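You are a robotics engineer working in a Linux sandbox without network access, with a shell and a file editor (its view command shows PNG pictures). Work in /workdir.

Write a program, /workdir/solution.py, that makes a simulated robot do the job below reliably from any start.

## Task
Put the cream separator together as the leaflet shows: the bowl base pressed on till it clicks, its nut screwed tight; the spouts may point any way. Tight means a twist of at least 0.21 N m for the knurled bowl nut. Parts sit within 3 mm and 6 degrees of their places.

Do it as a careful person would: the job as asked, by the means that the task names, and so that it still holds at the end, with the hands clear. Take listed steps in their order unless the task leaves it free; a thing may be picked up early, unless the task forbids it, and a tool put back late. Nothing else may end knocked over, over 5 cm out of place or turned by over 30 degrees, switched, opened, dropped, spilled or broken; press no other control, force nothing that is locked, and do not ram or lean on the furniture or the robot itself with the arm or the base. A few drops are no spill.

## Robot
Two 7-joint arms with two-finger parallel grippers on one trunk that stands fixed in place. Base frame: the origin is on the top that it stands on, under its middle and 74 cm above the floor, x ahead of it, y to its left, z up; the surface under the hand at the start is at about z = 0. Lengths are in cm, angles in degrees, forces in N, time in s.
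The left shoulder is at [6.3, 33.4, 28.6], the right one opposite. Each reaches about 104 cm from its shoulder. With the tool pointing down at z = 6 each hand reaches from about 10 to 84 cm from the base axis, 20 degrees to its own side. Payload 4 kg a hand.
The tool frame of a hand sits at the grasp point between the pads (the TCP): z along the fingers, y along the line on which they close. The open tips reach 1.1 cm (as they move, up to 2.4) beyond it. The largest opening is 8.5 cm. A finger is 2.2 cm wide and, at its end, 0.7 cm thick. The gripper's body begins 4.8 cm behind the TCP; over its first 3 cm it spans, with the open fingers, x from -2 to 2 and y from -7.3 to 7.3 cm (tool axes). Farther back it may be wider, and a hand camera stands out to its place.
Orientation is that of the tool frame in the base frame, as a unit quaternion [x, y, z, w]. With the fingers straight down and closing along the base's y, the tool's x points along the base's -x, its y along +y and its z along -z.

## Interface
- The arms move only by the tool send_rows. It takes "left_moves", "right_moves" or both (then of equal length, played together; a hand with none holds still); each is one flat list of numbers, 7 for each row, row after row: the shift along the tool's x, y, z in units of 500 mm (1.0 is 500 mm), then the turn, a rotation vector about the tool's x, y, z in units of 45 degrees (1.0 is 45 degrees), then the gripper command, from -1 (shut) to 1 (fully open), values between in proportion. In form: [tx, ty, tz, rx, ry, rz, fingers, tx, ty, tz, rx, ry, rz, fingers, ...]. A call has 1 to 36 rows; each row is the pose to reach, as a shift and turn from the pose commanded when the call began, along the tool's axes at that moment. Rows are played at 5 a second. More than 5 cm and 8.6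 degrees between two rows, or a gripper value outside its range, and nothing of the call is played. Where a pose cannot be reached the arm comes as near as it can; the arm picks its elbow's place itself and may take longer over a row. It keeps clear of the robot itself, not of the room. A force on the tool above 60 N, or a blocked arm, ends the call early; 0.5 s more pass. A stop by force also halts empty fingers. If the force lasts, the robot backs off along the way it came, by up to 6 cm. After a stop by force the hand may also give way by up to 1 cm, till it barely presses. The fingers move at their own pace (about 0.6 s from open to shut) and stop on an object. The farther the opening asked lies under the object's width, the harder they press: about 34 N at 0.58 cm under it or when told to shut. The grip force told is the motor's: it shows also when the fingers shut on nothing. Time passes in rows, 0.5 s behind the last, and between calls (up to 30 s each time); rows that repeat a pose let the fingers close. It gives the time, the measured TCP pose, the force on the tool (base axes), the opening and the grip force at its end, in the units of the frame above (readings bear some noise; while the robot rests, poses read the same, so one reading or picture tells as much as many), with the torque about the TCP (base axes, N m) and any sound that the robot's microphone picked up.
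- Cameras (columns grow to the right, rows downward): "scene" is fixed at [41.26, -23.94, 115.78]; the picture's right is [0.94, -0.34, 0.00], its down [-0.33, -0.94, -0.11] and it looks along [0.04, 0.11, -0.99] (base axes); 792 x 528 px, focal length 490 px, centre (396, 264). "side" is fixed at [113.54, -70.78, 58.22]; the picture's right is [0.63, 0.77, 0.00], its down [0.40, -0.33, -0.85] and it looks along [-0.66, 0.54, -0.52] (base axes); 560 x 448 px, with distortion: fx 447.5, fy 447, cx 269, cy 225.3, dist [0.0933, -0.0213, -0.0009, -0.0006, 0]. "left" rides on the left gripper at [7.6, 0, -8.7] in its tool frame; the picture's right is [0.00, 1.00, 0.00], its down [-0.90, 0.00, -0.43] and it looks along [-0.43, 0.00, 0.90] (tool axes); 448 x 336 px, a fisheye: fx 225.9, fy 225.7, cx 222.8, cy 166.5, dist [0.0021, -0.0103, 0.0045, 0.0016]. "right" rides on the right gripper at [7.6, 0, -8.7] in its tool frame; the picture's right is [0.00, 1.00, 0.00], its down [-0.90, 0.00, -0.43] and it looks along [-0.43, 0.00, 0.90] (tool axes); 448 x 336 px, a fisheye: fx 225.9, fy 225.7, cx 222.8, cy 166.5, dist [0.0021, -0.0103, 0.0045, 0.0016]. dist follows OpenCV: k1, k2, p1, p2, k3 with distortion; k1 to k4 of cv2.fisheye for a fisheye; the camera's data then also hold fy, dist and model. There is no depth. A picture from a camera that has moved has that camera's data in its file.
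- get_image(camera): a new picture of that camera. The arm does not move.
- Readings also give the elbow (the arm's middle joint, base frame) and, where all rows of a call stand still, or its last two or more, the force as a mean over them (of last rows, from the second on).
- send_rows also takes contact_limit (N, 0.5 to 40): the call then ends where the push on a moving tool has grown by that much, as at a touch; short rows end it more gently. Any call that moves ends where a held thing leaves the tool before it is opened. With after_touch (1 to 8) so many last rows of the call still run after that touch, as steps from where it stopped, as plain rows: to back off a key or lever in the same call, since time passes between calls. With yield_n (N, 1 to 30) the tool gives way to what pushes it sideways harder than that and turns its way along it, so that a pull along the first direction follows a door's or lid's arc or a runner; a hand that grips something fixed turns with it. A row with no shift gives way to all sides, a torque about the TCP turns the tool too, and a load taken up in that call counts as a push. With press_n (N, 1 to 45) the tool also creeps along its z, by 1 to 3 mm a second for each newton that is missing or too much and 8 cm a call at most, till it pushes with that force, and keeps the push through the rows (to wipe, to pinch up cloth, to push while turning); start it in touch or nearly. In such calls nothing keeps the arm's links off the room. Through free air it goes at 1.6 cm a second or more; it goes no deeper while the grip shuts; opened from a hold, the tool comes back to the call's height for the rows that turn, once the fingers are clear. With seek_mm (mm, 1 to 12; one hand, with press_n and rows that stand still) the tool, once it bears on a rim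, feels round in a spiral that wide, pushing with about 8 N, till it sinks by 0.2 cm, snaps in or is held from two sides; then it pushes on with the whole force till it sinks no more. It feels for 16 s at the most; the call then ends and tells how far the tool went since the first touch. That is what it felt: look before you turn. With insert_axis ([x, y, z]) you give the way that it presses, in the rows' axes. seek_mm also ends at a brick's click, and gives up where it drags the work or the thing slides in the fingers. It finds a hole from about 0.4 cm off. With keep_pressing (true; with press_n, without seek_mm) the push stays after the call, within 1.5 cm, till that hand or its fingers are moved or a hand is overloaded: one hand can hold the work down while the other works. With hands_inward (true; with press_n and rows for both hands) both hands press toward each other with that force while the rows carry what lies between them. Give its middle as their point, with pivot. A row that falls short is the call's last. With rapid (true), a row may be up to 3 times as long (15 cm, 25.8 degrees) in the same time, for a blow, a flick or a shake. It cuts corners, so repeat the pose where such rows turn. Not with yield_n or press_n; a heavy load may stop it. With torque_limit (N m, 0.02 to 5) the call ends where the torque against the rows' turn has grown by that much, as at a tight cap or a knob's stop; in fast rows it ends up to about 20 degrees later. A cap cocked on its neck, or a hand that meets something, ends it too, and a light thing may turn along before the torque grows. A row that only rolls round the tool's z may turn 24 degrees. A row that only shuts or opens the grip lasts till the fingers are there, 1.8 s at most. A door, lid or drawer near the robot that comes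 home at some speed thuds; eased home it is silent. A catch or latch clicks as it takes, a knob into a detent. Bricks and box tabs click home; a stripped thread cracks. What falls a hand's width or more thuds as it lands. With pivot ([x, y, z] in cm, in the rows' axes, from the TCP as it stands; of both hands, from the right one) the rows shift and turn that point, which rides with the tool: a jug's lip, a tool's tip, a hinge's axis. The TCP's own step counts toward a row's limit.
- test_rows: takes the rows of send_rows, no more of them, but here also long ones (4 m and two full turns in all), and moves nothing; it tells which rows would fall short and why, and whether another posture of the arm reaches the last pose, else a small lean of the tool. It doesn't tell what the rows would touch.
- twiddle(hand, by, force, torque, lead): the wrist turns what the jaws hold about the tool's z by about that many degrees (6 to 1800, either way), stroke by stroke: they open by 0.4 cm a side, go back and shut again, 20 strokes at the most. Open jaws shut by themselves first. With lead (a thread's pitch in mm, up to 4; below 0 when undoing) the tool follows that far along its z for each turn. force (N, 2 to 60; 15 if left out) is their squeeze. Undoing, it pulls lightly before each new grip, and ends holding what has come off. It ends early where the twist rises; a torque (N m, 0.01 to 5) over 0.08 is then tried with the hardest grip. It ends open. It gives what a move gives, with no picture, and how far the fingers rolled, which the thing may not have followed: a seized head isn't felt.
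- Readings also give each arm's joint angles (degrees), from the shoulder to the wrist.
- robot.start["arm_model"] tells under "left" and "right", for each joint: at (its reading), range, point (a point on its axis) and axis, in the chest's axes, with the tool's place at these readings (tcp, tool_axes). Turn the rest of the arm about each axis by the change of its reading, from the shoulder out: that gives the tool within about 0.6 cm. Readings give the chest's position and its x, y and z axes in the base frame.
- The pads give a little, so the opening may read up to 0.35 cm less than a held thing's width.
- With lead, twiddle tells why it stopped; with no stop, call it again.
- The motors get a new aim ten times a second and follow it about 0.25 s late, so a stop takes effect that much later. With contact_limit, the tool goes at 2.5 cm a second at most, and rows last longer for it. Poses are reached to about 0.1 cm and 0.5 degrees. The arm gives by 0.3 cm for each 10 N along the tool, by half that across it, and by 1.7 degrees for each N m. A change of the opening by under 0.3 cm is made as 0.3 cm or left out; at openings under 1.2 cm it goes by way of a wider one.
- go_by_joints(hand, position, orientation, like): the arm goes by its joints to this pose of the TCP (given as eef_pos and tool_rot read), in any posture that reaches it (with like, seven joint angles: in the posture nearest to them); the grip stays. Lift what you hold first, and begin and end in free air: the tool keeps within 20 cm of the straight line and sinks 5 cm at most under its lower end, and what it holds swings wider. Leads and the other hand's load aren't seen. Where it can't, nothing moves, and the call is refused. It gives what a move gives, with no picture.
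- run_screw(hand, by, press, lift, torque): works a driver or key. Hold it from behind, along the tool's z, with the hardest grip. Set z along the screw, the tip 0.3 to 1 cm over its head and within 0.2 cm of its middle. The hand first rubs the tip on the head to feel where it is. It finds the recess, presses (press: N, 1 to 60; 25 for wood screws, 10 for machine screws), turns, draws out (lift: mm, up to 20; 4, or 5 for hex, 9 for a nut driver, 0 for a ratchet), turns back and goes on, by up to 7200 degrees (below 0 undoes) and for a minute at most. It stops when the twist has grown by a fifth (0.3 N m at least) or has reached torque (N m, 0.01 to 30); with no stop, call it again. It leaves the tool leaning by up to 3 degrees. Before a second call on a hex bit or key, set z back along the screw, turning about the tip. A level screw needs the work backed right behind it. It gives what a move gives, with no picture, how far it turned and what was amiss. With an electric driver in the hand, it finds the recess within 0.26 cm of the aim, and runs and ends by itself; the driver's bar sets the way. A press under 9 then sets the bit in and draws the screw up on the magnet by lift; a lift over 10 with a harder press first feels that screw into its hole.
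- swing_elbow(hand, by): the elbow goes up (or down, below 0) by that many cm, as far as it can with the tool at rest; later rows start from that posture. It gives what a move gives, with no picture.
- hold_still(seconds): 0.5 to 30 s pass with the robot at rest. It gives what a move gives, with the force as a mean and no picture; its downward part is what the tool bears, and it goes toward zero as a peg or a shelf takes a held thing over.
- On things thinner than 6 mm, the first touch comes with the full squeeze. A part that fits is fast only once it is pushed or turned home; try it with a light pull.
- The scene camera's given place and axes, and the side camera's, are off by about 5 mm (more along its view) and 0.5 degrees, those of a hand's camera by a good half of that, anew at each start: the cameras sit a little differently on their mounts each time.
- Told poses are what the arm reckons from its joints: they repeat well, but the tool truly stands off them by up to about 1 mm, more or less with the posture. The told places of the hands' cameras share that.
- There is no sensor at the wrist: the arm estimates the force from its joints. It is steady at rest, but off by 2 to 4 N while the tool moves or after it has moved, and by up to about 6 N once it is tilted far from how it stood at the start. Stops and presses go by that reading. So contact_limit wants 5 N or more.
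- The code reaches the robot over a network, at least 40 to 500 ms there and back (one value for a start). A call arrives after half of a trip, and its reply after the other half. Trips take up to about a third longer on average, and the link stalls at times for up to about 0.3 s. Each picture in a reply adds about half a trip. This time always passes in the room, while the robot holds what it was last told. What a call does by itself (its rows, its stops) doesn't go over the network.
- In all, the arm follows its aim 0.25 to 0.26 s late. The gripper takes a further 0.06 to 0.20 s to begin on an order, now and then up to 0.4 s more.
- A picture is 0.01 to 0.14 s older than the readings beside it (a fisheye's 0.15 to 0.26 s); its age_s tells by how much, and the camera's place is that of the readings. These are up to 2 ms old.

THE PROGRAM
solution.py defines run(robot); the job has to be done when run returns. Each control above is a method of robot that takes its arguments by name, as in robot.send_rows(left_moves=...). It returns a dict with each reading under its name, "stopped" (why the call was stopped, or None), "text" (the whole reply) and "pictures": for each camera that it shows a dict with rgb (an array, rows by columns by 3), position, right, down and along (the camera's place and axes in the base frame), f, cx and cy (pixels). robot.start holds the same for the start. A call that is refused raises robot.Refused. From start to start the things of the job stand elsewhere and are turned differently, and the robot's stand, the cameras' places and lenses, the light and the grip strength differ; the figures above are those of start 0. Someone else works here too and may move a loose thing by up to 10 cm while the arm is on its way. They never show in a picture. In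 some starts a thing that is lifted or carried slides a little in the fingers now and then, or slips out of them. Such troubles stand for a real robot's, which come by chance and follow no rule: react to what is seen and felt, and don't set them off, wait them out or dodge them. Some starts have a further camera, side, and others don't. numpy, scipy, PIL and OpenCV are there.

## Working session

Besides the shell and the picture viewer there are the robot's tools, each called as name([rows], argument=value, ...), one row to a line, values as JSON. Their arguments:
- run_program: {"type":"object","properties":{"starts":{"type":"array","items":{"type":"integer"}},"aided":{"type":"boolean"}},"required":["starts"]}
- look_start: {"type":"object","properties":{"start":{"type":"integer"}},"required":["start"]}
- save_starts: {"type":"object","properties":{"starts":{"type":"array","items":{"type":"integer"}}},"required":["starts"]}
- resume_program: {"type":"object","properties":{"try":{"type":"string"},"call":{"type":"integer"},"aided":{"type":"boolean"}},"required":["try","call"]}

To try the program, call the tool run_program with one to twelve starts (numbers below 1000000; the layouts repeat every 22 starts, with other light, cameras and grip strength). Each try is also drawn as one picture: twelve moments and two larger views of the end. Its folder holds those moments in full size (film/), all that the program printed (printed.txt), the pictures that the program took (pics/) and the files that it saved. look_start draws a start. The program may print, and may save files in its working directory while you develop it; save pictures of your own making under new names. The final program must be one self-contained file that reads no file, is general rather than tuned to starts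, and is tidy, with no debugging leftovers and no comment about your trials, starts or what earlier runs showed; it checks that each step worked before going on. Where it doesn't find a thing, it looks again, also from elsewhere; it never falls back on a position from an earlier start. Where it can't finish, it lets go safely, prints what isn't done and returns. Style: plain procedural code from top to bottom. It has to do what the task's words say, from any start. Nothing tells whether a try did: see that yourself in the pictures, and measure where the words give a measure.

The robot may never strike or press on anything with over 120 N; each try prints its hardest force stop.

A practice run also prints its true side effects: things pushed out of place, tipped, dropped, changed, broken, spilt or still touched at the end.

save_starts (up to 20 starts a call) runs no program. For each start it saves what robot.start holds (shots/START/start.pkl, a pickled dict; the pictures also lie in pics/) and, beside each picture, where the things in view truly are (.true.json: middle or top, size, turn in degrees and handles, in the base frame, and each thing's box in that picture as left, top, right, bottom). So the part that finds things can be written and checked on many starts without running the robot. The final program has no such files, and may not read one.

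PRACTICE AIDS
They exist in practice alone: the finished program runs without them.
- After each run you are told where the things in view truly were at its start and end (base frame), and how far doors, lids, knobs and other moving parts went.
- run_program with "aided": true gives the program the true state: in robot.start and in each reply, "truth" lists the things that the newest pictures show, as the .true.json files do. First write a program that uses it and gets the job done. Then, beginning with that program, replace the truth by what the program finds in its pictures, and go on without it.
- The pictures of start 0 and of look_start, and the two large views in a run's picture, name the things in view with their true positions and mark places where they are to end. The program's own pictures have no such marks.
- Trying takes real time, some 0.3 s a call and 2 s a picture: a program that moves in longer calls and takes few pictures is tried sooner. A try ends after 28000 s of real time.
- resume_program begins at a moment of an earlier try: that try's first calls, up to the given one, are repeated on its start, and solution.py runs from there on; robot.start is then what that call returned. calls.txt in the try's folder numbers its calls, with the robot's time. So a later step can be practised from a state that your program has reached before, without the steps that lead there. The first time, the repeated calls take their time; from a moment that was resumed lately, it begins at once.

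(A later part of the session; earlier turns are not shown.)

```bash
cd /workdir; grep -h "TEST" runs/013_start2/log.txt | cut -c1-700 | head -4; for s in 1 2 5 11 12 15; do echo == $s; grep -h "rolled" runs/013_start$s/log.txt | sed 's/F \[.*gap/gap/' | cut -c1-400; grep -h "^placed nut\|^down nut" runs/013_start$s/log.txt; done; grep -h "^{'stopped" runs/013_start2/log.txt | cut -c1-400
```

```text
TEST {'stopped': None, 'text': 'every row is in reach', 'every row is in reach': '', 'truth': [{'name': 'bowl distributor', 'centre': [30.4, -44.7, 3.0], 'size': [5.2, 4.9, 6.0], 'yaw': 89.0, 'tilt': 0, 'foot_top_z': [0.0, 6.0]}, {'name': 'bowl disc', 'centre': [49.3, -62.7, 3.5], 'size': [5.6, 5.6, 1.9], 'yaw': 90.0, 'tilt': 0, 'foot_top_z': [2.6, 4.5]}, {'name': 'bowl disc', 'centre': [49.3, -55.2, 3.5], 'size': [5.6, 5.6, 1.9], 'yaw': 90.0, 'tilt': 0, 'foot_top_z': [2.6, 4.5]}, {'name': 'bowl disc', 'centre': [49.3, -47.7, 3.5], 'size': [5.6, 5.6, 1.9], 'yaw': 90.0, 'tilt': 0, 'foot_top_z': [2.6, 4.5]}, {'name': 'bowl disc', 'centre': [49.3, -40.2, 3.5], 'size': [5.6, 5.6, 1.9], 'yaw': 90
TEST {'stopped': None, 'text': 'right hand would fall short: row 2 (row 2: joint 1, 6 at its end (1 is at the shoulder); short by 13.5 cm and 0.0 degrees; no clear posture reaches the last pose from here)', 'right hand would fall short': 'row 2 (row 2: joint 1, 6 at its end (1 is at the shoulder); short by 13.5 cm and 0.0 degrees; no clear posture reaches the last pose from here)', 'truth': [{'name': 'bowl distributor', 'centre': [30.4, -44.7, 3.0], 'size': [5.2, 4.9, 6.0], 'yaw': 89.0, 'tilt': 0, 'foot_top_z': [0.0, 6.0]}, {'name': 'bowl disc', 'centre': [49.3, -62.7, 3.5], 'size': [5.6, 5.6, 1.9], 'yaw': 90.0, 'tilt': 0, 'foot_top_z': [2.6, 4.5]}, {'name': 'bowl disc', 'centre': [49.3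, -55
TEST {'stopped': None, 'text': 'right hand would fall short: row 3 (row 3: joint 4 at its end (1 is at the shoulder); short by 0.3 cm and 84.0 degrees; no clear posture reaches the last pose from here; it does with the tool turned by [-16.0, 25.0, 0.0] degrees about the base axes)', 'right hand would fall short': 'row 3 (row 3: joint 4 at its end (1 is at the shoulder); short by 0.3 cm and 84.0 degrees; no clear posture reaches the last pose from here; it does with the tool turned by [-16.0, 25.0, 0.0] degrees about the base axes)', 'truth': [{'name': 'bowl distributor', 'centre': [30.4, -44.7, 3.0], 'size': [5.2, 4.9, 6.0], 'yaw': 89.0, 'tilt': 0, 'foot_top_z': [0.0, 6.0]}, {'name': 'bowl d
TEST {'stopped': None, 'text': 'every row is in reach', 'every row is in reach': '', 'truth': [{'name': 'bowl distributor', 'centre': [30.4, -44.7, 3.0], 'size': [5.2, 4.9, 6.0], 'yaw': 89.0, 'tilt': 0, 'foot_top_z': [0.0, 6.0]}, {'name': 'bowl disc', 'centre': [49.3, -62.7, 3.5], 'size': [5.6, 5.6, 1.9], 'yaw': 90.0, 'tilt': 0, 'foot_top_z': [2.6, 4.5]}, {'name': 'bowl disc', 'centre': [49.3, -55.2, 3.5], 'size': [5.6, 5.6, 1.9], 'yaw': 90.0, 'tilt': 0, 'foot_top_z': [2.6, 4.5]}, {'name': 'bowl disc', 'centre': [49.3, -47.7, 3.5], 'size': [5.6, 5.6, 1.9], 'yaw': 90.0, 'tilt': 0, 'foot_top_z': [2.6, 4.5]}, {'name': 'bowl disc', 'centre': [49.3, -40.2, 3.5], 'size': [5.6, 5.6, 1.9], 'yaw': 90
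== 1
  #96 t=255.4 l [  41.01    9.89   18.82 -254.31    0.12   -0.34] gap 4.16 0.1 J [-11  46 -78 101  48  74 175] ['fingers rolled: 940.0', 'strokes: 6']
{'stopped': None, 'time_s': 255.4, 'fingers rolled': 940.0, 'strokes': 6, 'truth': [{'name': 'bowl distributor', 'centre': [38.4, -14.0, 3.0], 'size': [5.2, 4.9, 6.0], 'yaw': 84.0, 'tilt': 0, 'foot_top_z': [0.0, 6.0]}, {'name': 'bowl disc', 'centre': [54.3, -27.8, 3.5], 'size': [5.6, 5.6, 1.9], 'yaw': 90.0, 'tilt': 0, 'foot_top_z': [2.6, 4.5]}, {'name': 'bowl disc', 'centre': [54.3, -20.3, 3.5], '
  #98 t=327.9 l [  41.02    9.91   18.28 -254.15   -0.48    0.07] gap 4.19 0.0 J [-11  47 -78 101  48  73 175] ['fingers rolled: 900.0', 'strokes: 6']
{'stopped': None, 'time_s': 327.9, 'fingers rolled': 900.0, 'strokes': 6, 'truth': [{'name': 'bowl distributor', 'centre': [38.4, -14.0, 3.0], 'size': [5.2, 4.9, 6.0], 'yaw': 84.0, 'tilt': 0, 'foot_top_z': [0.0, 6.0]}, {'name': 'bowl disc', 'centre': [54.3, -27.8, 3.5], 'size': [5.6, 5.6, 1.9], 'yaw': 90.0, 'tilt': 0, 'foot_top_z': [2.6, 4.5]}, {'name': 'bowl disc', 'centre': [54.3, -20.3, 3.5], '
  #100 t=368.7 l [  41.03    9.97   18.11 -201.9    -0.47    0.61] gap 4.12 0.0 J [ -7  37 -62 102  36  63 134] ['fingers rolled: 336.0', 'strokes: 4', 'stopped: the twist at the wrist rose to the torque asked for']
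{'stopped': 'the twist at the wrist rose to the torque asked for', 'time_s': 368.7, 'fingers rolled': 336.0, 'strokes': 4, 'truth': [{'name': 'bowl distributor', 'centre': [38.4, -14.0, 3.0], 'size': [5.2, 4.9, 6.0], 'yaw': 84.0, 'tilt': 0, 'foot_top_z': [0.0, 6.0]}, {'name': 'bowl disc', 'centre': [54.3, -27.8, 3.5], 'size': [5.6, 5.6, 1.9], 'yaw': 90.0, 'tilt': 0, 'foot_top_z': [2.6, 4.5]}, {'na
down nut (array([40.96, 10.07, 16.73]), array([0., 0., 1.])) seat 15.5
placed nut [ 0.14 -0.03 15.17] [-0. -0.  1.] 0.7598786026912379
== 2
  #112 t=269.2 r [  36.02  -25.05   18.96 -144.72    0.51   -0.28] gap 4.2 0.0 J [  24   10   11  120   -3   51 -156] ['fingers rolled: 880.0', 'strokes: 6']
{'stopped': None, 'time_s': 269.2, 'fingers rolled': 880.0, 'strokes': 6, 'truth': [{'name': 'bowl distributor', 'centre': [30.4, -44.7, 3.0], 'size': [5.2, 4.9, 6.0], 'yaw': 89.0, 'tilt': 0, 'foot_top_z': [0.0, 6.0]}, {'name': 'bowl disc', 'centre': [49.3, -62.7, 3.5], 'size': [5.6, 5.6, 1.9], 'yaw': 90.0, 'tilt': 0, 'foot_top_z': [2.6, 4.5]}, {'name': 'bowl disc', 'centre': [49.3, -55.2, 3.5], '
  #114 t=341.4 r [  36.03  -25.06   18.46 -145.08    0.45   -0.86] gap 4.17 0.1 J [  27   10   15  121   -4   50 -154] ['fingers rolled: 900.0', 'strokes: 6']
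{'stopped': None, 'time_s': 341.4, 'fingers rolled': 900.0, 'strokes': 6, 'truth': [{'name': 'bowl distributor', 'centre': [30.4, -44.7, 3.0], 'size': [5.2, 4.9, 6.0], 'yaw': 89.0, 'tilt': 0, 'foot_top_z': [0.0, 6.0]}, {'name': 'bowl disc', 'centre': [49.3, -62.7, 3.5], 'size': [5.6, 5.6, 1.9], 'yaw': 90.0, 'tilt': 0, 'foot_top_z': [2.6, 4.5]}, {'name': 'bowl disc', 'centre': [49.3, -55.2, 3.5], '
  #116 t=392.6 r [ 36.05 -25.02  18.32  25.44  -1.15   0.61] gap 4.2 0.0 J [  6  12 -10 120   2  50   9] ['fingers rolled: 413.0', 'strokes: 5', 'stopped: the twist at the wrist rose to the torque asked for']
{'stopped': 'the twist at the wrist rose to the torque asked for', 'time_s': 392.6, 'fingers rolled': 413.0, 'strokes': 5, 'truth': [{'name': 'bowl distributor', 'centre': [30.4, -44.7, 3.0], 'size': [5.2, 4.9, 6.0], 'yaw': 89.0, 'tilt': 0, 'foot_top_z': [0.0, 6.0]}, {'name': 'bowl disc', 'centre': [49.3, -62.7, 3.5], 'size': [5.6, 5.6, 1.9], 'yaw': 90.0, 'tilt': 0, 'foot_top_z': [2.6, 4.5]}, {'na
down nut (array([ 35.97, -25.14,  16.7 ]), array([0., 0., 1.])) seat 15.5
placed nut [ 0.18  0.11 14.72] [0. 0. 1.] 0.4730108738735787
== 5
  #90 t=216.0 r [  41.03  -30.02   18.72 -224.77   -0.04   -0.51] gap 3.91 0.0 J [  62   43   94  116  -46   74 -175] ['fingers rolled: 950.0', 'strokes: 6']
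{'stopped': None, 'time_s': 216.0, 'fingers rolled': 950.0, 'strokes': 6, 'truth': [{'name': 'bowl distributor', 'centre': [30.8, -55.3, 3.0], 'size': [5.2, 4.9, 6.0], 'yaw': 100.0, 'tilt': 0, 'foot_top_z': [0.0, 6.0]}, {'name': 'bowl disc', 'centre': [54.3, -67.8, 3.5], 'size': [5.6, 5.6, 1.9], 'yaw': 90.0, 'tilt': 0, 'foot_top_z': [2.6, 4.5]}, {'name': 'bowl disc', 'centre': [54.3, -60.3, 3.5], 
  #92 t=275.7 r [  41.07  -30.02   18.25 -225.03   -0.26    0.02] gap 3.91 0.0 J [  62   44   94  116  -46   74 -175] ['fingers rolled: 720.0', 'strokes: 5']
{'stopped': None, 'time_s': 275.7, 'fingers rolled': 720.0, 'strokes': 5, 'truth': [{'name': 'bowl distributor', 'centre': [30.8, -55.3, 3.0], 'size': [5.2, 4.9, 6.0], 'yaw': 100.0, 'tilt': 0, 'foot_top_z': [0.0, 6.0]}, {'name': 'bowl disc', 'centre': [54.3, -67.8, 3.5], 'size': [5.6, 5.6, 1.9], 'yaw': 90.0, 'tilt': 0, 'foot_top_z': [2.6, 4.5]}, {'name': 'bowl disc', 'centre': [54.3, -60.3, 3.5], 
  #94 t=328.8 r [  41.11  -29.96   17.95 -145.09    0.43    0.22] gap 3.91 0.0 J [  54   25   66  116  -27   57 -119] ['fingers rolled: 515.0', 'strokes: 5', 'stopped: the twist at the wrist rose to the torque asked for']
{'stopped': 'the twist at the wrist rose to the torque asked for', 'time_s': 328.8, 'fingers rolled': 515.0, 'strokes': 5, 'truth': [{'name': 'bowl distributor', 'centre': [30.8, -55.3, 3.0], 'size': [5.2, 4.9, 6.0], 'yaw': 100.0, 'tilt': 0, 'foot_top_z': [0.0, 6.0]}, {'name': 'bowl disc', 'centre': [54.3, -67.8, 3.5], 'size': [5.6, 5.6, 1.9], 'yaw': 90.0, 'tilt': 0, 'foot_top_z': [2.6, 4.5]}, {'n
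down nut (array([ 41.22, -30.03,  16.7 ]), array([ 0., -0.,  1.])) seat 15.5
placed nut [-0.19 -0.04 14.72] [-0.   -0.01  1.  ] 0.4801744983757388
== 11
  #96 t=257.5 r [  30.98  -30.05   18.84 -141.93   -0.01   -0.72] gap 3.92 0.0 J [   5    2   -1  129   -1   49 -147] ['fingers rolled: 870.0', 'strokes: 6']
{'stopped': None, 'time_s': 257.5, 'fingers rolled': 870.0, 'strokes': 6, 'truth': [{'name': 'bowl distributor', 'centre': [17.1, -47.6, 3.0], 'size': [5.2, 4.9, 6.0], 'yaw': 113.0, 'tilt': 0, 'foot_top_z': [0.0, 6.0]}, {'name': 'bowl disc', 'centre': [44.3, -67.8, 3.5], 'size': [5.6, 5.6, 1.9], 'yaw': 90.0, 'tilt': 0, 'foot_top_z': [2.6, 4.5]}, {'name': 'bowl disc', 'centre': [44.3, -60.3, 3.5], 
  #98 t=330.1 r [  30.95  -30.05   18.36 -142.08   -0.18    0.18] gap 3.92 0.0 J [   8    2    2  130    0   47 -149] ['fingers rolled: 900.0', 'strokes: 6']
{'stopped': None, 'time_s': 330.1, 'fingers rolled': 900.0, 'strokes': 6, 'truth': [{'name': 'bowl distributor', 'centre': [17.1, -47.6, 3.0], 'size': [5.2, 4.9, 6.0], 'yaw': 113.0, 'tilt': 0, 'foot_top_z': [0.0, 6.0]}, {'name': 'bowl disc', 'centre': [44.3, -67.8, 3.5], 'size': [5.6, 5.6, 1.9], 'yaw': 90.0, 'tilt': 0, 'foot_top_z': [2.6, 4.5]}, {'name': 'bowl disc', 'centre': [44.3, -60.3, 3.5], 
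  #100 t=381.0 r [ 31.01 -30.01  18.15  38.65   0.29  -0.22] gap 3.92 0.1 J [  1   3  -6 130   0  46  32] ['fingers rolled: 413.0', 'strokes: 5', 'stopped: the twist at the wrist rose to the torque asked for']
{'stopped': 'the twist at the wrist rose to the torque asked for', 'time_s': 381.0, 'fingers rolled': 413.0, 'strokes': 5, 'truth': [{'name': 'bowl distributor', 'centre': [17.1, -47.6, 3.0], 'size': [5.2, 4.9, 6.0], 'yaw': 113.0, 'tilt': 0, 'foot_top_z': [0.0, 6.0]}, {'name': 'bowl disc', 'centre': [44.3, -67.8, 3.5], 'size': [5.6, 5.6, 1.9], 'yaw': 90.0, 'tilt': 0, 'foot_top_z': [2.6, 4.5]}, {'n
down nut (array([ 30.94, -30.02,  16.73]), array([0., 0., 1.])) seat 15.5
placed nut [ 0.44  0.27 16.19] [-0.02  0.    1.  ] 0.35097126706370185
== 12
  #107 t=271.7 r [  39.6    -9.9    18.97 -185.16   -0.48    0.44] gap 3.93 0.0 J [  84   41   81  106  -43   72 -176] ['fingers rolled: 940.0', 'strokes: 6']
{'stopped': None, 'time_s': 271.7, 'fingers rolled': 940.0, 'strokes': 6, 'truth': [{'name': 'bowl distributor', 'centre': [43.9, -35.5, 3.0], 'size': [5.2, 4.9, 6.0], 'yaw': 126.0, 'tilt': 0, 'foot_top_z': [0.0, 6.0]}, {'name': 'bowl disc', 'centre': [75.7, -27.2, 3.5], 'size': [5.6, 5.6, 1.9], 'yaw': 135.0, 'tilt': 0, 'foot_top_z': [2.6, 4.5]}, {'name': 'bowl disc', 'centre': [70.4, -21.9, 3.5],
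  #109 t=332.2 r [  39.58   -9.88   18.66 -184.93   -0.27    0.91] gap 3.93 0.1 J [  84   42   81  106  -43   72 -175] ['fingers rolled: 720.0', 'strokes: 5']
{'stopped': None, 'time_s': 332.2, 'fingers rolled': 720.0, 'strokes': 5, 'truth': [{'name': 'bowl distributor', 'centre': [43.9, -35.5, 3.0], 'size': [5.2, 4.9, 6.0], 'yaw': 126.0, 'tilt': 0, 'foot_top_z': [0.0, 6.0]}, {'name': 'bowl disc', 'centre': [75.7, -27.2, 3.5], 'size': [5.6, 5.6, 1.9], 'yaw': 135.0, 'tilt': 0, 'foot_top_z': [2.6, 4.5]}, {'name': 'bowl disc', 'centre': [70.4, -21.9, 3.5],
  #111 t=386.5 r [  39.61   -9.92   18.43 -113.67    0.48    0.1 ] gap 3.88 0.0 J [  71   28   52  105  -25   60 -123] ['fingers rolled: 516.0', 'strokes: 5', 'stopped: the twist at the wrist rose to the torque asked for']
{'stopped': 'the twist at the wrist rose to the torque asked for', 'time_s': 386.5, 'fingers rolled': 516.0, 'strokes': 5, 'truth': [{'name': 'bowl distributor', 'centre': [43.9, -35.5, 3.0], 'size': [5.2, 4.9, 6.0], 'yaw': 126.0, 'tilt': 0, 'foot_top_z': [0.0, 6.0]}, {'name': 'bowl disc', 'centre': [75.7, -27.2, 3.5], 'size': [5.6, 5.6, 1.9], 'yaw': 135.0, 'tilt': 0, 'foot_top_z': [2.6, 4.5]}, {'
down nut (array([39.69, -9.85, 16.73]), array([0., 0., 1.])) seat 15.5
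placed nut [-0.05 -0.06 15.55] [ 0.01 -0.02  1.  ] 0.38103406699604203
== 15
  #79 t=242.5 l [  41.01   30.01   18.87 -235.69    0.11   -0.2 ] gap 3.9 0.1 J [-48  48 -91 112  51  76 175] ['fingers rolled: 950.0', 'strokes: 6']
{'stopped': None, 'time_s': 242.5, 'fingers rolled': 950.0, 'strokes': 6, 'truth': [{'name': 'bowl distributor', 'centre': [34.8, 5.6, 3.0], 'size': [5.2, 4.9, 6.0], 'yaw': 107.0, 'tilt': 0, 'foot_top_z': [0.0, 6.0]}, {'name': 'bowl disc', 'centre': [54.3, -7.7, 3.5], 'size': [5.6, 5.6, 1.9], 'yaw': 90.0, 'tilt': 0, 'foot_top_z': [2.6, 4.5]}, {'name': 'bowl disc', 'centre': [54.3, -0.2, 3.5], 'siz
  #81 t=315.4 l [  41.01   30.     18.4  -236.05   -0.56   -0.17] gap 3.9 0.0 J [-48  49 -91 113  51  75 176] ['fingers rolled: 900.0', 'strokes: 6']
{'stopped': None, 'time_s': 315.4, 'fingers rolled': 900.0, 'strokes': 6, 'truth': [{'name': 'bowl distributor', 'centre': [34.8, 5.6, 3.0], 'size': [5.2, 4.9, 6.0], 'yaw': 107.0, 'tilt': 0, 'foot_top_z': [0.0, 6.0]}, {'name': 'bowl disc', 'centre': [54.3, -7.7, 3.5], 'size': [5.6, 5.6, 1.9], 'yaw': 90.0, 'tilt': 0, 'foot_top_z': [2.6, 4.5]}, {'name': 'bowl disc', 'centre': [54.3, -0.2, 3.5], 'siz
  #83 t=355.8 l [  41.02   30.04   18.18 -155.29   -0.52    0.82] gap 3.9 0.1 J [-44  30 -67 114  33  57 116] ['fingers rolled: 335.0', 'strokes: 4', 'stopped: the twist at the wrist rose to the torque asked for']
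{'stopped': 'the twist at the wrist rose to the torque asked for', 'time_s': 355.8, 'fingers rolled': 335.0, 'strokes': 4, 'truth': [{'name': 'bowl distributor', 'centre': [34.8, 5.6, 3.0], 'size': [5.2, 4.9, 6.0], 'yaw': 107.0, 'tilt': 0, 'foot_top_z': [0.0, 6.0]}, {'name': 'bowl disc', 'centre': [54.3, -7.7, 3.5], 'size': [5.6, 5.6, 1.9], 'yaw': 90.0, 'tilt': 0, 'foot_top_z': [2.6, 4.5]}, {'name
down nut (array([41.11, 29.95, 16.72]), array([-0.,  0.,  1.])) seat 15.5
placed nut [-0.25 -0.11 14.89] [-0. -0.  1.] 0.5290533801918699
{'stopped': None, 'time_s': 269.2, 'fingers rolled': 880.0, 'strokes': 6, 'truth': [{'name': 'bowl distributor', 'centre': [30.4, -44.7, 3.0], 'size': [5.2, 4.9, 6.0], 'yaw': 89.0, 'tilt': 0, 'foot_top_z': [0.0, 6.0]}, {'name': 'bowl disc', 'centre': [49.3, -62.7, 3.5], 'size': [5.6, 5.6, 1.9], 'yaw': 90.0, 'tilt': 0, 'foot_top_z': [2.6, 4.5]}, {'name': 'bowl disc', 'centre': [49.3, -55.2, 3.5], '
{'stopped': None, 'time_s': 341.4, 'fingers rolled': 900.0, 'strokes': 6, 'truth': [{'name': 'bowl distributor', 'centre': [30.4, -44.7, 3.0], 'size': [5.2, 4.9, 6.0], 'yaw': 89.0, 'tilt': 0, 'foot_top_z': [0.0, 6.0]}, {'name': 'bowl disc', 'centre': [49.3, -62.7, 3.5], 'size': [5.6, 5.6, 1.9], 'yaw': 90.0, 'tilt': 0, 'foot_top_z': [2.6, 4.5]}, {'name': 'bowl disc', 'centre': [49.3, -55.2, 3.5], '
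{'stopped': 'the twist at the wrist rose to the torque asked for', 'time_s': 392.6, 'fingers rolled': 413.0, 'strokes': 5, 'truth': [{'name': 'bowl distributor', 'centre': [30.4, -44.7, 3.0], 'size': [5.2, 4.9, 6.0], 'yaw': 89.0, 'tilt': 0, 'foot_top_z': [0.0, 6.0]}, {'name': 'bowl disc', 'centre': [49.3, -62.7, 3.5], 'size': [5.6, 5.6, 1.9], 'yaw': 90.0, 'tilt': 0, 'foot_top_z': [2.6, 4.5]}, {'na
```

```bash
cd /workdir; grep "left the tool\|LOST\|no hold\|out of reach\|refused\|Traceback\|near \|drop view" runs/013_start*/log.txt | grep -v TEST | sed 's/runs.013_//; s/F \[.*gap/gap/' | cut -c1-300; grep -h "^placed" runs/013_start*/log.txt | sort | cut -c1-90
```

```text
start1/log.txt:no hold
start1/log.txt:drop view [(array([27.54, 28.  ,  0.  ]), 0.91), (array([27.66, 28.  ,  0.8 ]), 0.64), (array([28.41, 27.62,  1.4 ]), 0.53)]
start1/log.txt:drop view [(array([27.55, 27.91,  0.  ]), 0.9), (array([27.64, 28.11,  0.8 ]), 0.62), (array([28.46, 27.87,  1.4 ]), 0.55)]
start1/log.txt:drop view [(array([27.54, 27.91,  0.  ]), 0.9), (array([27.62, 27.93,  0.8 ]), 0.65), (array([28.99, 27.27,  1.4 ]), 0.45)]
start1/log.txt:   near bowl hood [41.0, 9.9, 11.6] 0 169.0 [7.7, 15.5]
start1/log.txt:   near skim milk spout [38.9, 7.7, 9.3] 0 -133.0 [5.6, 13.0]
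start1/log.txt:   near cream spout [38.4, 8.2, 14.8] 0 -146.0 [12.4, 17.2]
start1/log.txt:   near float chamber [27.6, 27.9, 1.7] 0 60.0 [0.0, 3.4]
start12/log.txt:no hold
start12/log.txt:drop view [(array([ 32.72, -25.47,   0.  ]), 0.84), (array([ 32.96, -25.32,   0.8 ]), 0.68), (array([ 32.95, -25.38,   1.4 ]), 0.6)]
start12/log.txt:drop view [(array([ 32.72, -25.49,   0.  ]), 0.85), (array([ 32.75, -25.4 ,   0.8 ]), 0.69), (array([ 32.82, -25.36,   1.4 ]), 0.6)]
start12/log.txt:drop view [(array([ 32.74, -25.45,   0.  ]), 0.83), (array([ 33.13, -25.62,   0.8 ]), 0.63), (array([ 32.89, -25.59,   1.4 ]), 0.59)]
start12/log.txt:   near bowl distributor [43.9, -35.5, 3.0] 0 126.0 [0.0, 6.0]
start12/log.txt:   near tap plug [54.4, -16.6, 5.1] 0 135.0 [1.4, 8.7]
start2/log.txt:  #47 t=105.4 r [ 20.39 -30.45  19.43  12.41 -19.6   -0.3 ] gap 0.0 23.2 J [-104  -41  -75  130  -24   79   59] ['stopped in row 4 (right hand): the held thing left the tool; the commanded pose is now the measured one']
start2/log.txt:LOST base (array([ 19.4 , -30.76,  12.07]), array([-0.01, -0.  ,  1.  ]))
start2/log.txt:drop view [(array([ 19.76, -30.62,   0.  ]), 0.84), (array([ 20.13, -30.6 ,   0.8 ]), 0.74), (array([ 20.4 , -30.33,   1.4 ]), 0.59)]
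start2/log.txt:drop view [(array([ 19.78, -30.63,   0.  ]), 0.87), (array([ 19.89, -30.58,   0.8 ]), 0.72), (array([ 20.  , -30.55,   1.4 ]), 0.63)]
start2/log.txt:drop view [(array([ 19.77, -30.65,   0.  ]), 0.86), (array([ 19.89, -30.55,   0.8 ]), 0.73), (array([ 20.41, -30.51,   1.4 ]), 0.58)]
start2/log.txt:   near bowl distributor [30.4, -44.7, 3.0] 0 89.0 [0.0, 6.0]
start2/log.txt:   near float chamber [26.3, -12.0, 1.7] 0 106.0 [0.0, 3.4]
start2/log.txt:  #74 t=151.3 r [ 44.87 -57.15  38.86 -30.85  -0.58  -0.04] gap 2.8 0.1 J [-176  -40  -90   65  -43  109   38] ['right hand out of reach, approached as far as the arm can: row 16 (row 16: joint 1 at its end (1 is at the shoulder); short by 0.9 cm and 1.0 degrees)']
start5/log.txt:  #41 t=79.7 r [ 44.89 -57.42  38.96 -31.32  -0.16  -0.28] gap 2.79 0.0 J [-176  -43  -86   65  -46  111   39] ['right hand out of reach, approached as far as the arm can: row 15 (row 15: joint 1 at its end (1 is at the shoulder); short by 0.5 cm and 1.0 degrees)']
start5/log.txt:no hold
start5/log.txt:drop view [(array([ 34.58, -83.43,   0.  ]), 0.85), (array([ 34.64, -83.35,   0.8 ]), 0.65), (array([ 34.95, -83.12,   1.4 ]), 0.53)]
start5/log.txt:drop view [(array([ 34.58, -83.43,   0.  ]), 0.77), (array([ 34.67, -83.2 ,   0.8 ]), 0.61), (array([ 34.91, -83.05,   1.4 ]), 0.51)]
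start5/log.txt:drop view [(array([ 34.63, -83.41,   0.  ]), 0.89), (array([ 34.67, -83.3 ,   0.8 ]), 0.68), (array([ 34.6 , -83.07,   1.4 ]), 0.49)]
start5/log.txt:   near bowl disc [46.7, -67.8, 3.5] 0 90.0 [2.6, 4.5]
start5/log.txt:   near bowl disc [46.7, -60.3, 3.5] 0 90.0 [2.6, 4.5]
start5/log.txt:   near necked disc [32.6, -63.2, 1.7] 0 91.0 [0.0, 3.4]
start5/log.txt:   near bowl hood [34.4, -83.3, 3.9] 0 64.0 [0.0, 7.8]
placed base [ 0.   -0.01  6.45] [-0.    0.02  1.  ] 0.8101159693967374
placed base [ 0.02 -0.01  6.49] [0. 0. 1.] 0.8400562415023825
placed base [-0.14  0.01  6.41] [ 0.01 -0.    1.  ] 0.853554123153968
placed base [0.02 0.08 6.59] [-0.02 -0.02  1.  ] 0.8483145647402924
placed base [0.03 0.01 6.61] [-0.03 -0.01  1.  ] 0.8258083932055515
placed base [0.05 0.   6.55] [-0.03  0.    1.  ] 0.7937453485685045
placed cream spout [ 0.02 -0.01 12.46] [0. 0. 1.] 0.691804889009852
placed cream spout [ 0.09 -0.   12.47] [-0.  0.  1.] 0.7200290370818767
placed cream spout [ 0.12  0.16 12.46] [-0. -0.  1.] 0.6704058371844588
placed cream spout [ 0.16  0.04 12.39] [-0.   -0.01  1.  ] 0.638738983624598
placed cream spout [ 0.19 -0.22 12.74] [-0.03  0.04  1.  ] 0.5626655616820883
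placed cream spout [-0.06  0.08 12.44] [0.01 0.   1.  ] 0.7000436202187542
placed float [ 0.05 -0.03 17.55] [-0.02  0.01  1.  ] 0.8269209916136908
placed float [ 0.08 -0.05 17.43] [0.01 0.   1.  ] 0.7906123171097842
placed float [ 0.09  0.   17.43] [-0.01 -0.01  1.  ] 0.792865027691548
placed float [ 0.14 -0.16 17.76] [-0.04  0.03  1.  ] 0.7582426280323438
placed float [ 0.3   0.03 17.93] [-0.02  0.01  1.  ] 0.7596688007914484
placed float [ 0.36 -0.07 17.96] [-0.02  0.03  1.  ] 0.702591157453198
placed float chamber [ 0.02  0.02 16.61] [0.01 0.   1.  ] 0.8195395662370055
placed float chamber [ 0.14  0.01 16.66] [ 0.   -0.01  1.  ] 0.8269898553356273
placed float chamber [-0.    0.08 16.68] [0. 0. 1.] 0.8670999823804784
placed float chamber [-0.01 -0.08 16.58] [ 0. -0.  1.] 0.8684549174598357
placed float chamber [-0.02  0.02 16.63] [-0.    0.01  1.  ] 0.8516442800568338
placed float chamber [-0.13  0.   16.6 ] [ 0. -0.  1.] 0.8325880953330573
placed hood [ 0.07 -0.08  7.66] [-0.  0.  1.] 0.797299551737256
placed hood [ 0.14 -0.02  7.7 ] [-0.02 -0.    1.  ] 0.7995178388806624
placed hood [-0.16  0.01  7.65] [0.01 0.   1.  ] 0.8382435604209655
placed hood [0.02 0.14 7.67] [-0.01 -0.02  1.  ] 0.8317899038367098
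placed hood [0.03 0.08 7.67] [ 0.   -0.01  1.  ] 0.7995048968322886
placed hood [0.06 0.1  7.72] [ 0.   -0.02  1.  ] 0.7767515593377925
placed nut [ 0.14 -0.03 15.17] [-0. -0.  1.] 0.7598786026912379
placed nut [ 0.18  0.11 14.72] [0. 0. 1.] 0.4730108738735787
placed nut [ 0.44  0.27 16.19] [-0.02  0.    1.  ] 0.35097126706370185
placed nut [-0.05 -0.06 15.55] [ 0.01 -0.02  1.  ] 0.38103406699604203
placed nut [-0.19 -0.04 14.72] [-0.   -0.01  1.  ] 0.4801744983757388
placed nut [-0.25 -0.11 14.89] [-0. -0.  1.] 0.5290533801918699
placed skim spout [ 0.08 -0.    5.66] [ 0. -0.  1.] 0.8588896858588213
placed skim spout [ 0.11 -0.02  5.71] [-0. -0.  1.] 0.856284317559554
placed skim spout [0.05 0.1  5.69] [-0. -0.  1.] 0.8107295763620382
placed skim spout [0.07 0.18 5.66] [-0.01 -0.01  1.  ] 0.8310172336703275
placed skim spout [0.1  0.1  5.74] [-0. -0.  1.] 0.8312410322528464
placed skim spout [0.13 0.07 5.7 ] [-0.  0.  1.] 0.843439701701104
placed tank [ 0.08 -0.05 19.48] [0.02 0.   1.  ] 0.7112682093766967
placed tank [ 0.11 -0.13 19.5 ] [0.02 0.01 1.  ] 0.6293456329813649
placed tank [ 0.21 -0.07 19.54] [-0. -0.  1.] 0.7126296987186554
placed tank [-0.    0.12 19.45] [ 0.02 -0.01  1.  ] 0.7547833237986463
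placed tank [-0.05  0.09 19.53] [ 0.02 -0.    1.  ] 0.7669126368734008
placed tank [-0.27  0.32 18.9 ] [ 0.02 -0.01  1.  ] 0.7497817275900727
placed tap plug [ 0.01  0.01 20.23] [-0.01 -0.    1.  ] 0.6439388516773388
placed tap plug [ 0.02  0.08 20.38] [-0. -0.  1.] 0.6620822194001507
placed tap plug [ 0.07 -0.03 20.44] [0. 0. 1.] 0.624709325577828
placed tap plug [-0.03  0.04 20.28] [-0.01 -0.01  1.  ] 0.5672781135346742
placed tap plug [-0.08  0.02 20.28] [-0. -0.  1.] 0.6268246400859372
placed tap plug [-0.09 -0.01 20.2 ] [-0. -0.  1.] 0.6145637152662882
```

```bash
cd /workdir; cat > tmp/lg.sh <<'E'
#!/bin/sh
# compact log view
grep -v "^TEST\|^{'" | sed "s/array//g; s/ T \[[^]]*\]//; s/  */ /g; s/stopped in row \([0-9]*\) ([a-z]* hand): /row\1 /; s/; the commanded pose is now the measured one//" | cut -c1-${1:-190}
E
chmod +x tmp/lg.sh; for s in 1 5 12; do echo == $s; grep -B7 "no hold" runs/013_start$s/log.txt | tmp/lg.sh; done; echo; sed -n '/^plan base/,/^placed base/p' runs/013_start2/log.txt | tmp/lg.sh 170
```

```text
== 1
placed cream spout [ 0.02 -0.01 12.46] [0. 0. 1.] 0.691804889009852
== checkpoint 146 ['cream spout']
plan float chamber left -28.427624468874924 0 1
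 #147 t=443.8 l [ 36.95 31.43 12.01 -28.38 0.14 -0.08] F [1.7, 1.2, 0.2] gap 2.01 0.2 J [ -8 18 -13 127 7 35 18] 
spot float chamber [34.41 26.71 0. ] [(([34.29, 26.68, 0. ]), 0.9)]
 #149 t=445.6 l [ 36.88 31.46 6.58 -28.49 0.14 -0.08] F [-0.9, -2.1, -2.2] gap 2.01 0.1 J [ -5 27 -10 130 11 24 15] 
spot float chamber [34.29 26.68 0. ] [(([34.22, 26.78, 0. ]), 0.12), (([27.48, 27.82, 0. ]), 0.91), (([23.92, 16.19, 0. ]), 0.34)]
no hold
== 5
 #43 t=89.8 r [ 36. -74.66 13.99 -53.39 -0.26 -0. ] F [1.2, 0.4, 0.7] gap 5.21 0.1 J [-48 37 10 87 -7 57 7] 
spot hood [ 35.9 -74.66 0. ] [(([ 35.97, -74.58, 0. ]), 0.11), (([ 35.45, -75.35, 0. ]), 0.8), (([ 20.63, -75.11, 0. ]), 0.36)]
 #45 t=91.1 r [ 35.51 -75.33 10.92 -54.67 -0.15 0.05] F [-0.5, 0.1, 0.8] gap 5.21 0.1 J [-49 40 10 88 -8 53 7] 
spot hood [ 35.45 -75.35 0. ] [(([ 35.43, -75.34, 0. ]), 0.0), (([ 34.54, -83.4 , 0. ]), 0.87), (([ 24.75, -77.06, 0. ]), 0.53)]
no hold
== 12
 #40 t=106.4 r [ 38.03 -25.48 16.33 14.14 0.13 0.1 ] F [1.0, -0.6, -0.5] gap 2.84 0.1 J [ 0 15 -15 120 5 46 -5] 
spot base [ 38.05 -25.49 0. ] [(([ 38.06, -25.48, 0. ]), 0.86)]
 #42 t=108.1 r [ 38.04 -25.54 13.38 14.14 0.14 0.21] F [-0.5, -0.2, 1.1] gap 2.84 0.0 J [ 1 19 -14 122 7 40 -6] 
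spot base [ 38.06 -25.48 0. ] [(([ 37.98, -25.61, 0. ]), 0.06), (([ 32.72, -25.46, 0. ]), 0.87), (([ 26.63, -27.94, 0. ]), 0.23)]
no hold

plan base right 12.706341632087653 -20 0
 #38 t=94.8 r [ 20.36 -30.26 16.4 12.45 -20.17 -0.12] F [2.2, 2.3, -0.8] gap 2.8 0.0 J [-108 -43 -81 132 -28 74 61] 
spot base [ 19.4 -30.5 0. ] [(([ 19.39, -30.59, 0. ]), 0.85)]
 #40 t=96.3 r [ 20.35 -30.43 13.37 12.33 -20.17 -0.14] F [1.8, 0.6, 0.0] gap 2.8 0.0 J [-113 -46 -86 135 -33 70 64] 
spot base [ 19.39 -30.59 0. ] [(([ 19.37, -30.58, 0. ]), 0.85)]
 #42 t=97.6 r [ 20.35 -30.41 13.37 12.33 -20.17 -0.14] F [1.7, 0.6, -0.1] gap 2.8 0.0 J [-112 -46 -86 135 -33 70 64] 
 #43 t=101.1 r [ 20.34 -30.38 7.35 12.43 -20.18 -0.24] F [1.5, 0.5, -1.3] gap 2.8 0.1 J [-120 -52 -98 140 -45 61 71] 
 #44 t=102.5 r [ 20.44 -30.35 7.35 12.43 -20.18 -0.24] F [1.3, 1.4, -1.2] gap 1.37 30.1 J [-121 -52 -99 140 -45 61 71] 
 truth in tool bowl distributor [ 7.73 16.15 1.86] tilt 0 [30.4, -44.7, 3.0]
gripped base [ 19.37 -30.58 0. ] [ 19.37 -30.66 0. ] 0.9025584927987873
 #46 t=104.2 r [ 20.39 -30.38 9.89 12.33 -19.95 -0.16] F [2.1, 0.2, -4.6] gap 1.37 29.9 J [-117 -49 -93 138 -40 64 68] 
 #47 t=105.4 r [ 20.39 -30.45 19.43 12.41 -19.6 -0.3 ] F [0.6, 2.3, -1.9] gap 0.0 23.2 J [-104 -41 -75 130 -24 79 59] ['row4 the held thing left the tool']
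LOST base (([ 19.4 , -30.76, 12.07]), ([-0.01, -0. , 1. ]))
 #48 t=107.1 r [ 26.54 -29.3 17.06 11.82 -0.1 0.13] F [0.9, -0.8, -1.1] gap 8.51 0.1 J [-98 -37 -70 136 -39 65 64] 
drop view [(([ 19.76, -30.62, 0. ]), 0.84), (([ 20.13, -30.6 , 0.8 ]), 0.74), (([ 20.4 , -30.33, 1.4 ]), 0.59)]
 #50 t=110.6 r [ 26.71 -37.03 17.01 81.56 0.1 -0.24] F [0.6, 1.4, -0.5] gap 8.51 0.1 J [-109 -9 -86 136 -12 45 113] 
drop view [(([ 19.78, -30.63, 0. ]), 0.87), (([ 19.89, -30.58, 0.8 ]), 0.72), (([ 20. , -30.55, 1.4 ]), 0.63)]
 #52 t=115.9 r [ 23.6 -22.02 16.97 -58.41 0.16 -0.04] F [0.8, -1.1, -1.8] gap 8.51 0.1 J [-95 -66 -52 136 -46 95 4] 
drop view [(([ 19.77, -30.65, 0. ]), 0.86), (([ 19.89, -30.55, 0.8 ]), 0.73), (([ 20.41, -30.51, 1.4 ]), 0.58)]
 near bowl distributor [30.4, -44.7, 3.0] 0 89.0 [0.0, 6.0]
 near float chamber [26.3, -12.0, 1.7] 0 106.0 [0.0, 3.4]
plan base right 11.846260370597413 -20 0
 #54 t=120.6 r [ 16.83 -31.21 19.99 11.94 -19.88 0.35] F [4.0, 2.2, -2.1] gap 8.51 0.1 J [-97 -35 -70 134 -19 76 54] 
spot base [ 19.78 -30.63 0. ] [(([ 19.8 , -30.71, 0. ]), 0.86)]
 #56 t=122.2 r [ 20.77 -30.49 13.4 11.33 -20.23 0.16] F [2.5, 3.3, -2.0] gap 2.77 0.0 J [-114 -41 -91 134 -31 67 58] 
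spot base [ 19.8 -30.71 0. ] [(([ 19.82, -30.69, 0. ]), 0.86)]
 #58 t=123.3 r [ 20.77 -30.48 13.41 11.31 -20.25 0.04] F [2.4, 3.5, -1.9] gap 2.77 0.0 J [-114 -41 -91 135 -31 67 58] 
 #59 t=126.7 r [ 20.79 -30.51 7.37 11.31 -20.25 0.04] F [0.2, 3.2, -0.5] gap 2.77 0.0 J [-123 -48 -103 139 -43 58 66] 
 #60 t=128.4 r [ 20.8 -30.51 7.38 11.17 -19.67 -0.04] F [1.6, 2.4, -0.7] gap 1.37 29.9 J [-123 -48 -103 139 -43 57 67] 
 truth in tool bowl distributor [ 7.75 15.78 1.89] tilt 0 [30.4, -44.7, 3.0]
gripped base [ 19.82 -30.69 0. ] [ 19.81 -30.8 0. ] 0.9137036707981753
 #62 t=130.1 r [ 20.81 -30.51 9.93 11.54 -19.9 0.04] F [0.8, 0.2, -2.6] gap 1.37 29.6 J [-119 -45 -98 138 -38 61 63] 
 #63 t=133.2 r [ 36.96 -24.73 16.03 15.64 -19.64 0.02] F [3.4, 2.2, -2.8] gap 1.37 29.8 J [-123 -50 -102 104 -36 85 48] 
 truth in tool milk float [10.69 9.67 11.93] tilt 0 [45.4, -32.4, 1.2]
hold base (([1.52, 0.08, 7.29]), ([-0.34, 0. , -0.94])) (([1.51, 0.09, 7.25]), ([-0.34, -0. , -0.94])) 0.9163608971761066
 #65 t=134.5 r [ 36.96 -24.78 15.38 15.64 -19.64 0.02] F [3.3, 1.5, -3.1] gap 1.37 29.9 J [-123 -50 -102 104 -37 84 48] 
 #66 t=135.3 r [ 36.93 -24.76 14.86 15.64 -19.64 0.02] F [2.6, 0.0, -2.9] gap 1.37 29.9 J [-123 -51 -103 104 -37 84 49] 
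 #67 t=137.7 r [ 36.97 -24.76 13.98 15.76 -19.75 0.06] F [1.6, 0.9, 3.5] gap 1.37 30.1 J [-124 -52 -104 105 -38 83 49] 
 #68 t=139.2 r [ 36.96 -24.77 13.99 15.64 -19.64 0.02] F [2.0, 0.6, -1.6] gap 1.37 30.2 J [-124 -52 -104 105 -38 83 49] ['row4 touch']
down base (([ 36. , -25.12, 6.61]), ([-0., -0., 1.])) seat 6.45
 #69 t=142.8 r [ 36.61 -24.88 12.5 15.75 -19.16 0.09] F [9.0, 2.7, 19.1] gap 1.37 29.3 J [-124 -52 -104 107 -40 80 50] ['heard: snap']
pressed base (([ 35.7 , -25.21, 5.11]), ([-0.01, -0. , 1. ])) seat 6.45
 truth in tool milk float [9.77 9.64 8.55] tilt 0 [45.4, -32.4, 1.2]
hold base (([1.52, 0.08, 7.29]), ([-0.34, 0. , -0.94])) (([1.37, 0.09, 6.37]), ([-0.37, -0.01, -0.93])) 0.6741013259937071
 #71 t=145.1 r [ 36.6 -24.88 12.49 15.73 -19.17 -0.02] F [4.0, 0.5, 0.9] gap 2.8 0.0 J [-124 -52 -104 107 -40 80 50] 
 #72 t=146.9 r [ 36.15 -24.99 19.27 15.58 -19.8 -0.32] F [2.1, 1.3, -2.5] gap 2.8 0.1 J [-121 -47 -99 102 -33 88 47] 
placed base [ 0.02 -0.01 6.49] [0. 0. 1.] 0.8400562415023825
```

```bash
cd /workdir; for s in 5 11; do echo == $s; grep "^  #\|^plan" runs/013_start$s/log.txt | sed 's/F \[.*J /J /; s/  */ /g; s/t=[0-9.]* //' | awk '/^plan/{printf "\n%s %s %s %s: ", $2,$3,int($(NF-2)),$(NF-1); n=0; next} {match($0,/J \[[^]]*\]/); j=substr($0,RSTART+3,RLENGTH-4); split(j,a," "); k=a[1]","a[2]","a[3]; if (n<2 || (a[1]-p)^2>100) {printf "(%s) ", k; p=a[1]}; n++}'; echo; done; grep -A3 "out of reach" runs/013_start5/log.txt | tmp/lg.sh; grep -h "^hold\|^down" runs/013_start1[125]/log.txt | tmp/lg.sh 130 | sort | awk 'NR%2==0' | head -44
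```

```text
== 5
(-14,26,30) (-14,26,30) (-31,21,3) (-10,3,-15) (7,17,-7) (-17,25,-28) (-36,34,-58) (-47,29,-61) (-79,-21,-47) (-102,-49,-43) 
base right -21 0: (-147,-41,-90) (-150,-43,-94) (-124,-44,-94) 
hood right -53 0: (-176,-43,-86) (-30,20,3) (-48,37,10) (-64,33,-6) (-32,35,30) 
hood right -60 0: (-54,45,12) (-54,47,12) (-8,10,-14) 
nut right 2 0: (-3,42,-9) (-3,49,-8) (62,43,94) 
skim spout 21 0: (38,33,20) (38,38,17) 
cream spout 39 0: (48,54,10) (48,56,10) (32,12,23) 
float chamber 103 0: (30,11,7) (29,22,6) 
float right -2 0: (14,35,26) (12,41,23) (27,10,26) 
tank right 56 0: (57,30,2) (57,34,2) (26,10,26) 
tap plug -16 0: (5,29,31) (4,31,30) (26,5,24) (-8,23,41) 
== 11
(-31,22,13) (-31,22,13) (-42,21,-14) (71,57,16) (88,35,32) (68,34,10) (1,28,60) (-26,-4,-31) (-39,22,-58) (-52,40,-87) (-68,39,-95) (-105,31,-129) (-127,15,-156) 
base right -28 0: (-68,35,-72) (-29,20,6) (-7,6,-14) 
hood right -62 0: (-50,34,20) (-50,36,19) (-9,-5,-14) 
nut right 9 0: (-12,29,-8) (-10,38,-6) (5,2,-1) 
skim spout 23 0: (23,28,-10) (24,31,-10) 
cream spout 52 0: (45,42,-22) (45,45,-21) (14,3,-2) 
float chamber 92 0: (33,15,-23) (40,24,-16) (-5,0,1) 
float right -5 0: (-5,23,2) (-5,31,2) 
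tank right 70 0: (48,29,-31) (52,33,-29) (4,-4,-2) 
tap plug -19 0: (-11,16,12) (-13,20,12) (4,-8,-2) (-20,21,21) 
 #41 t=79.7 r [ 44.89 -57.42 38.96 -31.32 -0.16 -0.28] F [-0.6, 1.1, -0.9] gap 2.79 0.0 J [-176 -43 -86 65 -46 111 39] ['right hand out of reach, approached as far as the arm can: row 15 (ro
 #42 t=86.9 r [ 44.85 -57.42 38.98 -31.58 -0.02 -0.36] F [-1.0, -0.1, 1.2] gap 2.79 0.2 J [-30 20 3 66 -1 93 1] 
down base (([39.66, -9.8 , 6.62]), ([ 0., -0., 1.])) seat 6.45
down cream spout (([ 31.07, -30.01, 12.39]), ([-0., 0., 1.])) seat 12.45
down cream spout (([41.14, 29.99, 12.5 ]), ([ 0. , -0.01, 1. ])) seat 12.45
down float (([39.68, -9.97, 17.5 ]), ([-0., 0., 1.])) seat 17.5
down float chamber (([ 31. , -30.05, 16.99]), ([0., 0., 1.])) seat 16.7
down float chamber (([41.12, 29.95, 16.63]), ([0., 0., 1.])) seat 16.7
down hood (([39.64, -9.87, 7.73]), ([0., 0., 1.])) seat 7.7
down nut (([ 30.94, -30.02, 16.73]), ([0., 0., 1.])) seat 15.5
down nut (([41.11, 29.95, 16.72]), ([-0., 0., 1.])) seat 15.5
down skim spout (([39.67, -9.87, 5.61]), ([0., 0., 1.])) seat 5.6
down tank (([ 30.97, -30.03, 19.41]), ([-0., 0., 1.])) seat 19.55
down tank (([41.13, 29.89, 19.4 ]), ([ 0.01, -0. , 1. ])) seat 19.55
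down tap plug (([39.78, -9.86, 20.37]), ([-0., 0., 1.])) seat 20.4
hold base (([ 0.01, -0.05, 7.9 ]), ([-0., 0., -1.])) (([ 0.01, -0.01, 7.9 ]), ([-0., -0., -1.])) 0.8827962677690584
hold base (([ 0.02, -0.03, 7.92]), ([-0., 0., -1.])) (([-0.01, -0.03, 7.95]), ([ 0.01, -0. , -1. ])) 0.8815757339007335
hold base (([0.04, 0.01, 7.89]), ([-0., -0., -1.])) (([-0.11, 0. , 6.66]), ([-0.06, 0. , -1. ])) 0.7669176399876921
hold cream spout (([-0.04, -5.3 , 4.61]), ([-0., 0., -1.])) (([ 0.04, -5.41, 4.8 ]), ([-0.01, -0. , -1. ])) 0.6170832942153982
hold cream spout (([-0.1 , 5.34, 4.65]), ([ 0., 0., -1.])) (([-0.13, 5.31, 4.53]), ([ 0. , 0.01, -1. ])) 0.634564807966117
hold cream spout (([0.39, 5.44, 4.3 ]), ([-0.24, 0. , -0.97])) (([0.75, 5.32, 4.07]), ([-0.23, -0.01, -0.97])) 0.5699476316087736
hold float (([-0.03, 0.05, 3.97]), ([-0., -0., -1.])) (([-0.1 , -0.02, 4.21]), ([ 0.01, -0. , -1. ])) 0.753288828541149
hold float (([-0.1 , -0.03, 3.96]), ([ 0., 0., -1.])) (([-0.13, -0.04, 4.15]), ([-0., 0., -1.])) 0.7329197510799808
hold float (([0.08, 0.02, 3.98]), ([-0., 0., -1.])) (([-0.05, 0.11, 4.19]), ([ 0.01, -0. , -1. ])) 0.7403731379001453
hold float chamber (([-0. , 5.36, 3.6 ]), ([ 0., -0., -1.])) (([-0.01, 5.39, 3.58]), ([ 0.01, -0.01, -1. ])) 0.8512159690736536
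hold float chamber (([-0.02, -5.44, 3.59]), ([ 0., 0., -1.])) (([-0.06, -5.41, 3.92]), ([-0., -0., -1.])) 0.8531897394035108
hold float chamber (([0.07, 5.41, 3.58]), ([ 0., -0., -1.])) (([0.04, 5.41, 3.55]), ([ 0.01, -0.01, -1. ])) 0.7957711244589174
hold hood (([-0. , -0.06, 8.58]), ([ 0., 0., -1.])) (([ 0.05, -0.06, 8.52]), ([ 0., 0., -1.])) 0.8721147822280764
hold hood (([-0.06, -0.01, 8.55]), ([ 0., 0., -1.])) (([-0.14, 0.03, 9.27]), ([ 0.02, -0. , -1. ])) 0.8787891969625036
hold hood (([0. , 0.06, 8.54]), ([-0., -0., -1.])) (([ 0.08, -0.04, 8.89]), ([-0.04, -0. , -1. ])) 0.3848831840322324
hold nut (([ 0.01, -0.05, 2.63]), ([-0., 0., -1.])) (([ 0.04, -0.09, 2.52]), ([ 0.04, 0. , -1. ])) 0.8397627376570748
hold nut (([-0.08, 0.05, 2.67]), ([ 0., 0., -1.])) (([-0.11, 0.04, 2.73]), ([ 0.01, 0. , -1. ])) 0.8241567500737691
hold nut (([-0.11, -0.01, 2.67]), ([ 0., 0., -1.])) (([-0.11, -0.01, 2.6 ]), ([ 0.07, 0. , -1. ])) 0.6450767363980439
hold skim spout (([-0.01, 5.38, 7.83]), ([ 0., 0., -1.])) (([0.02, 5.3 , 7.72]), ([ 0., -0., -1.])) 0.7326353414916968
hold skim spout (([-0.11, 5.3 , 7.81]), ([ 0., 0., -1.])) (([-0.07, 5.33, 7.74]), ([ 0., 0., -1.])) 0.771462720723257
hold skim spout (([0.07, 5.44, 7.74]), ([-0., 0., -1.])) (([0.09, 5.34, 7.69]), ([-0., 0., -1.])) 0.7191691302280373
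hold tank (([-0.05, 0.08, 3.53]), ([-0., 0., -1.])) (([-0. , 0.06, 3.39]), ([-0.02, -0.01, -1. ])) 0.6599912653138303
hold tank (([0.02, 0.07, 3.49]), ([-0., 0., -1.])) (([-0.1 , 0.05, 3.77]), ([-0., 0., -1.])) 0.7476420453963856
hold tank (([0.07, 0.02, 3.54]), ([-0.14, -0. , -0.99])) (([-0.18, 0.01, 3.84]), ([-0.14, -0. , -0.99])) 0.7510055019891795
hold tap plug (([ 0.09, -0.01, 7.72]), ([-0., -0., -1.])) (([ 0.04, -0.04, 7.7 ]), ([-0., -0., -1.])) 0.6654868615342474
hold tap plug (([-0.09, -0.02, 7.64]), ([ 0., -0., -1.])) (([-0.05, -0.03, 7.66]), ([ 0., -0., -1.])) 0.7061721642276432
hold tap plug (([0.02, 0.01, 7.62]), ([-0., -0., -1.])) (([-0.06, 0.08, 7.71]), ([-0. , -0.01, -1. ])) 0.6245647895341302
```

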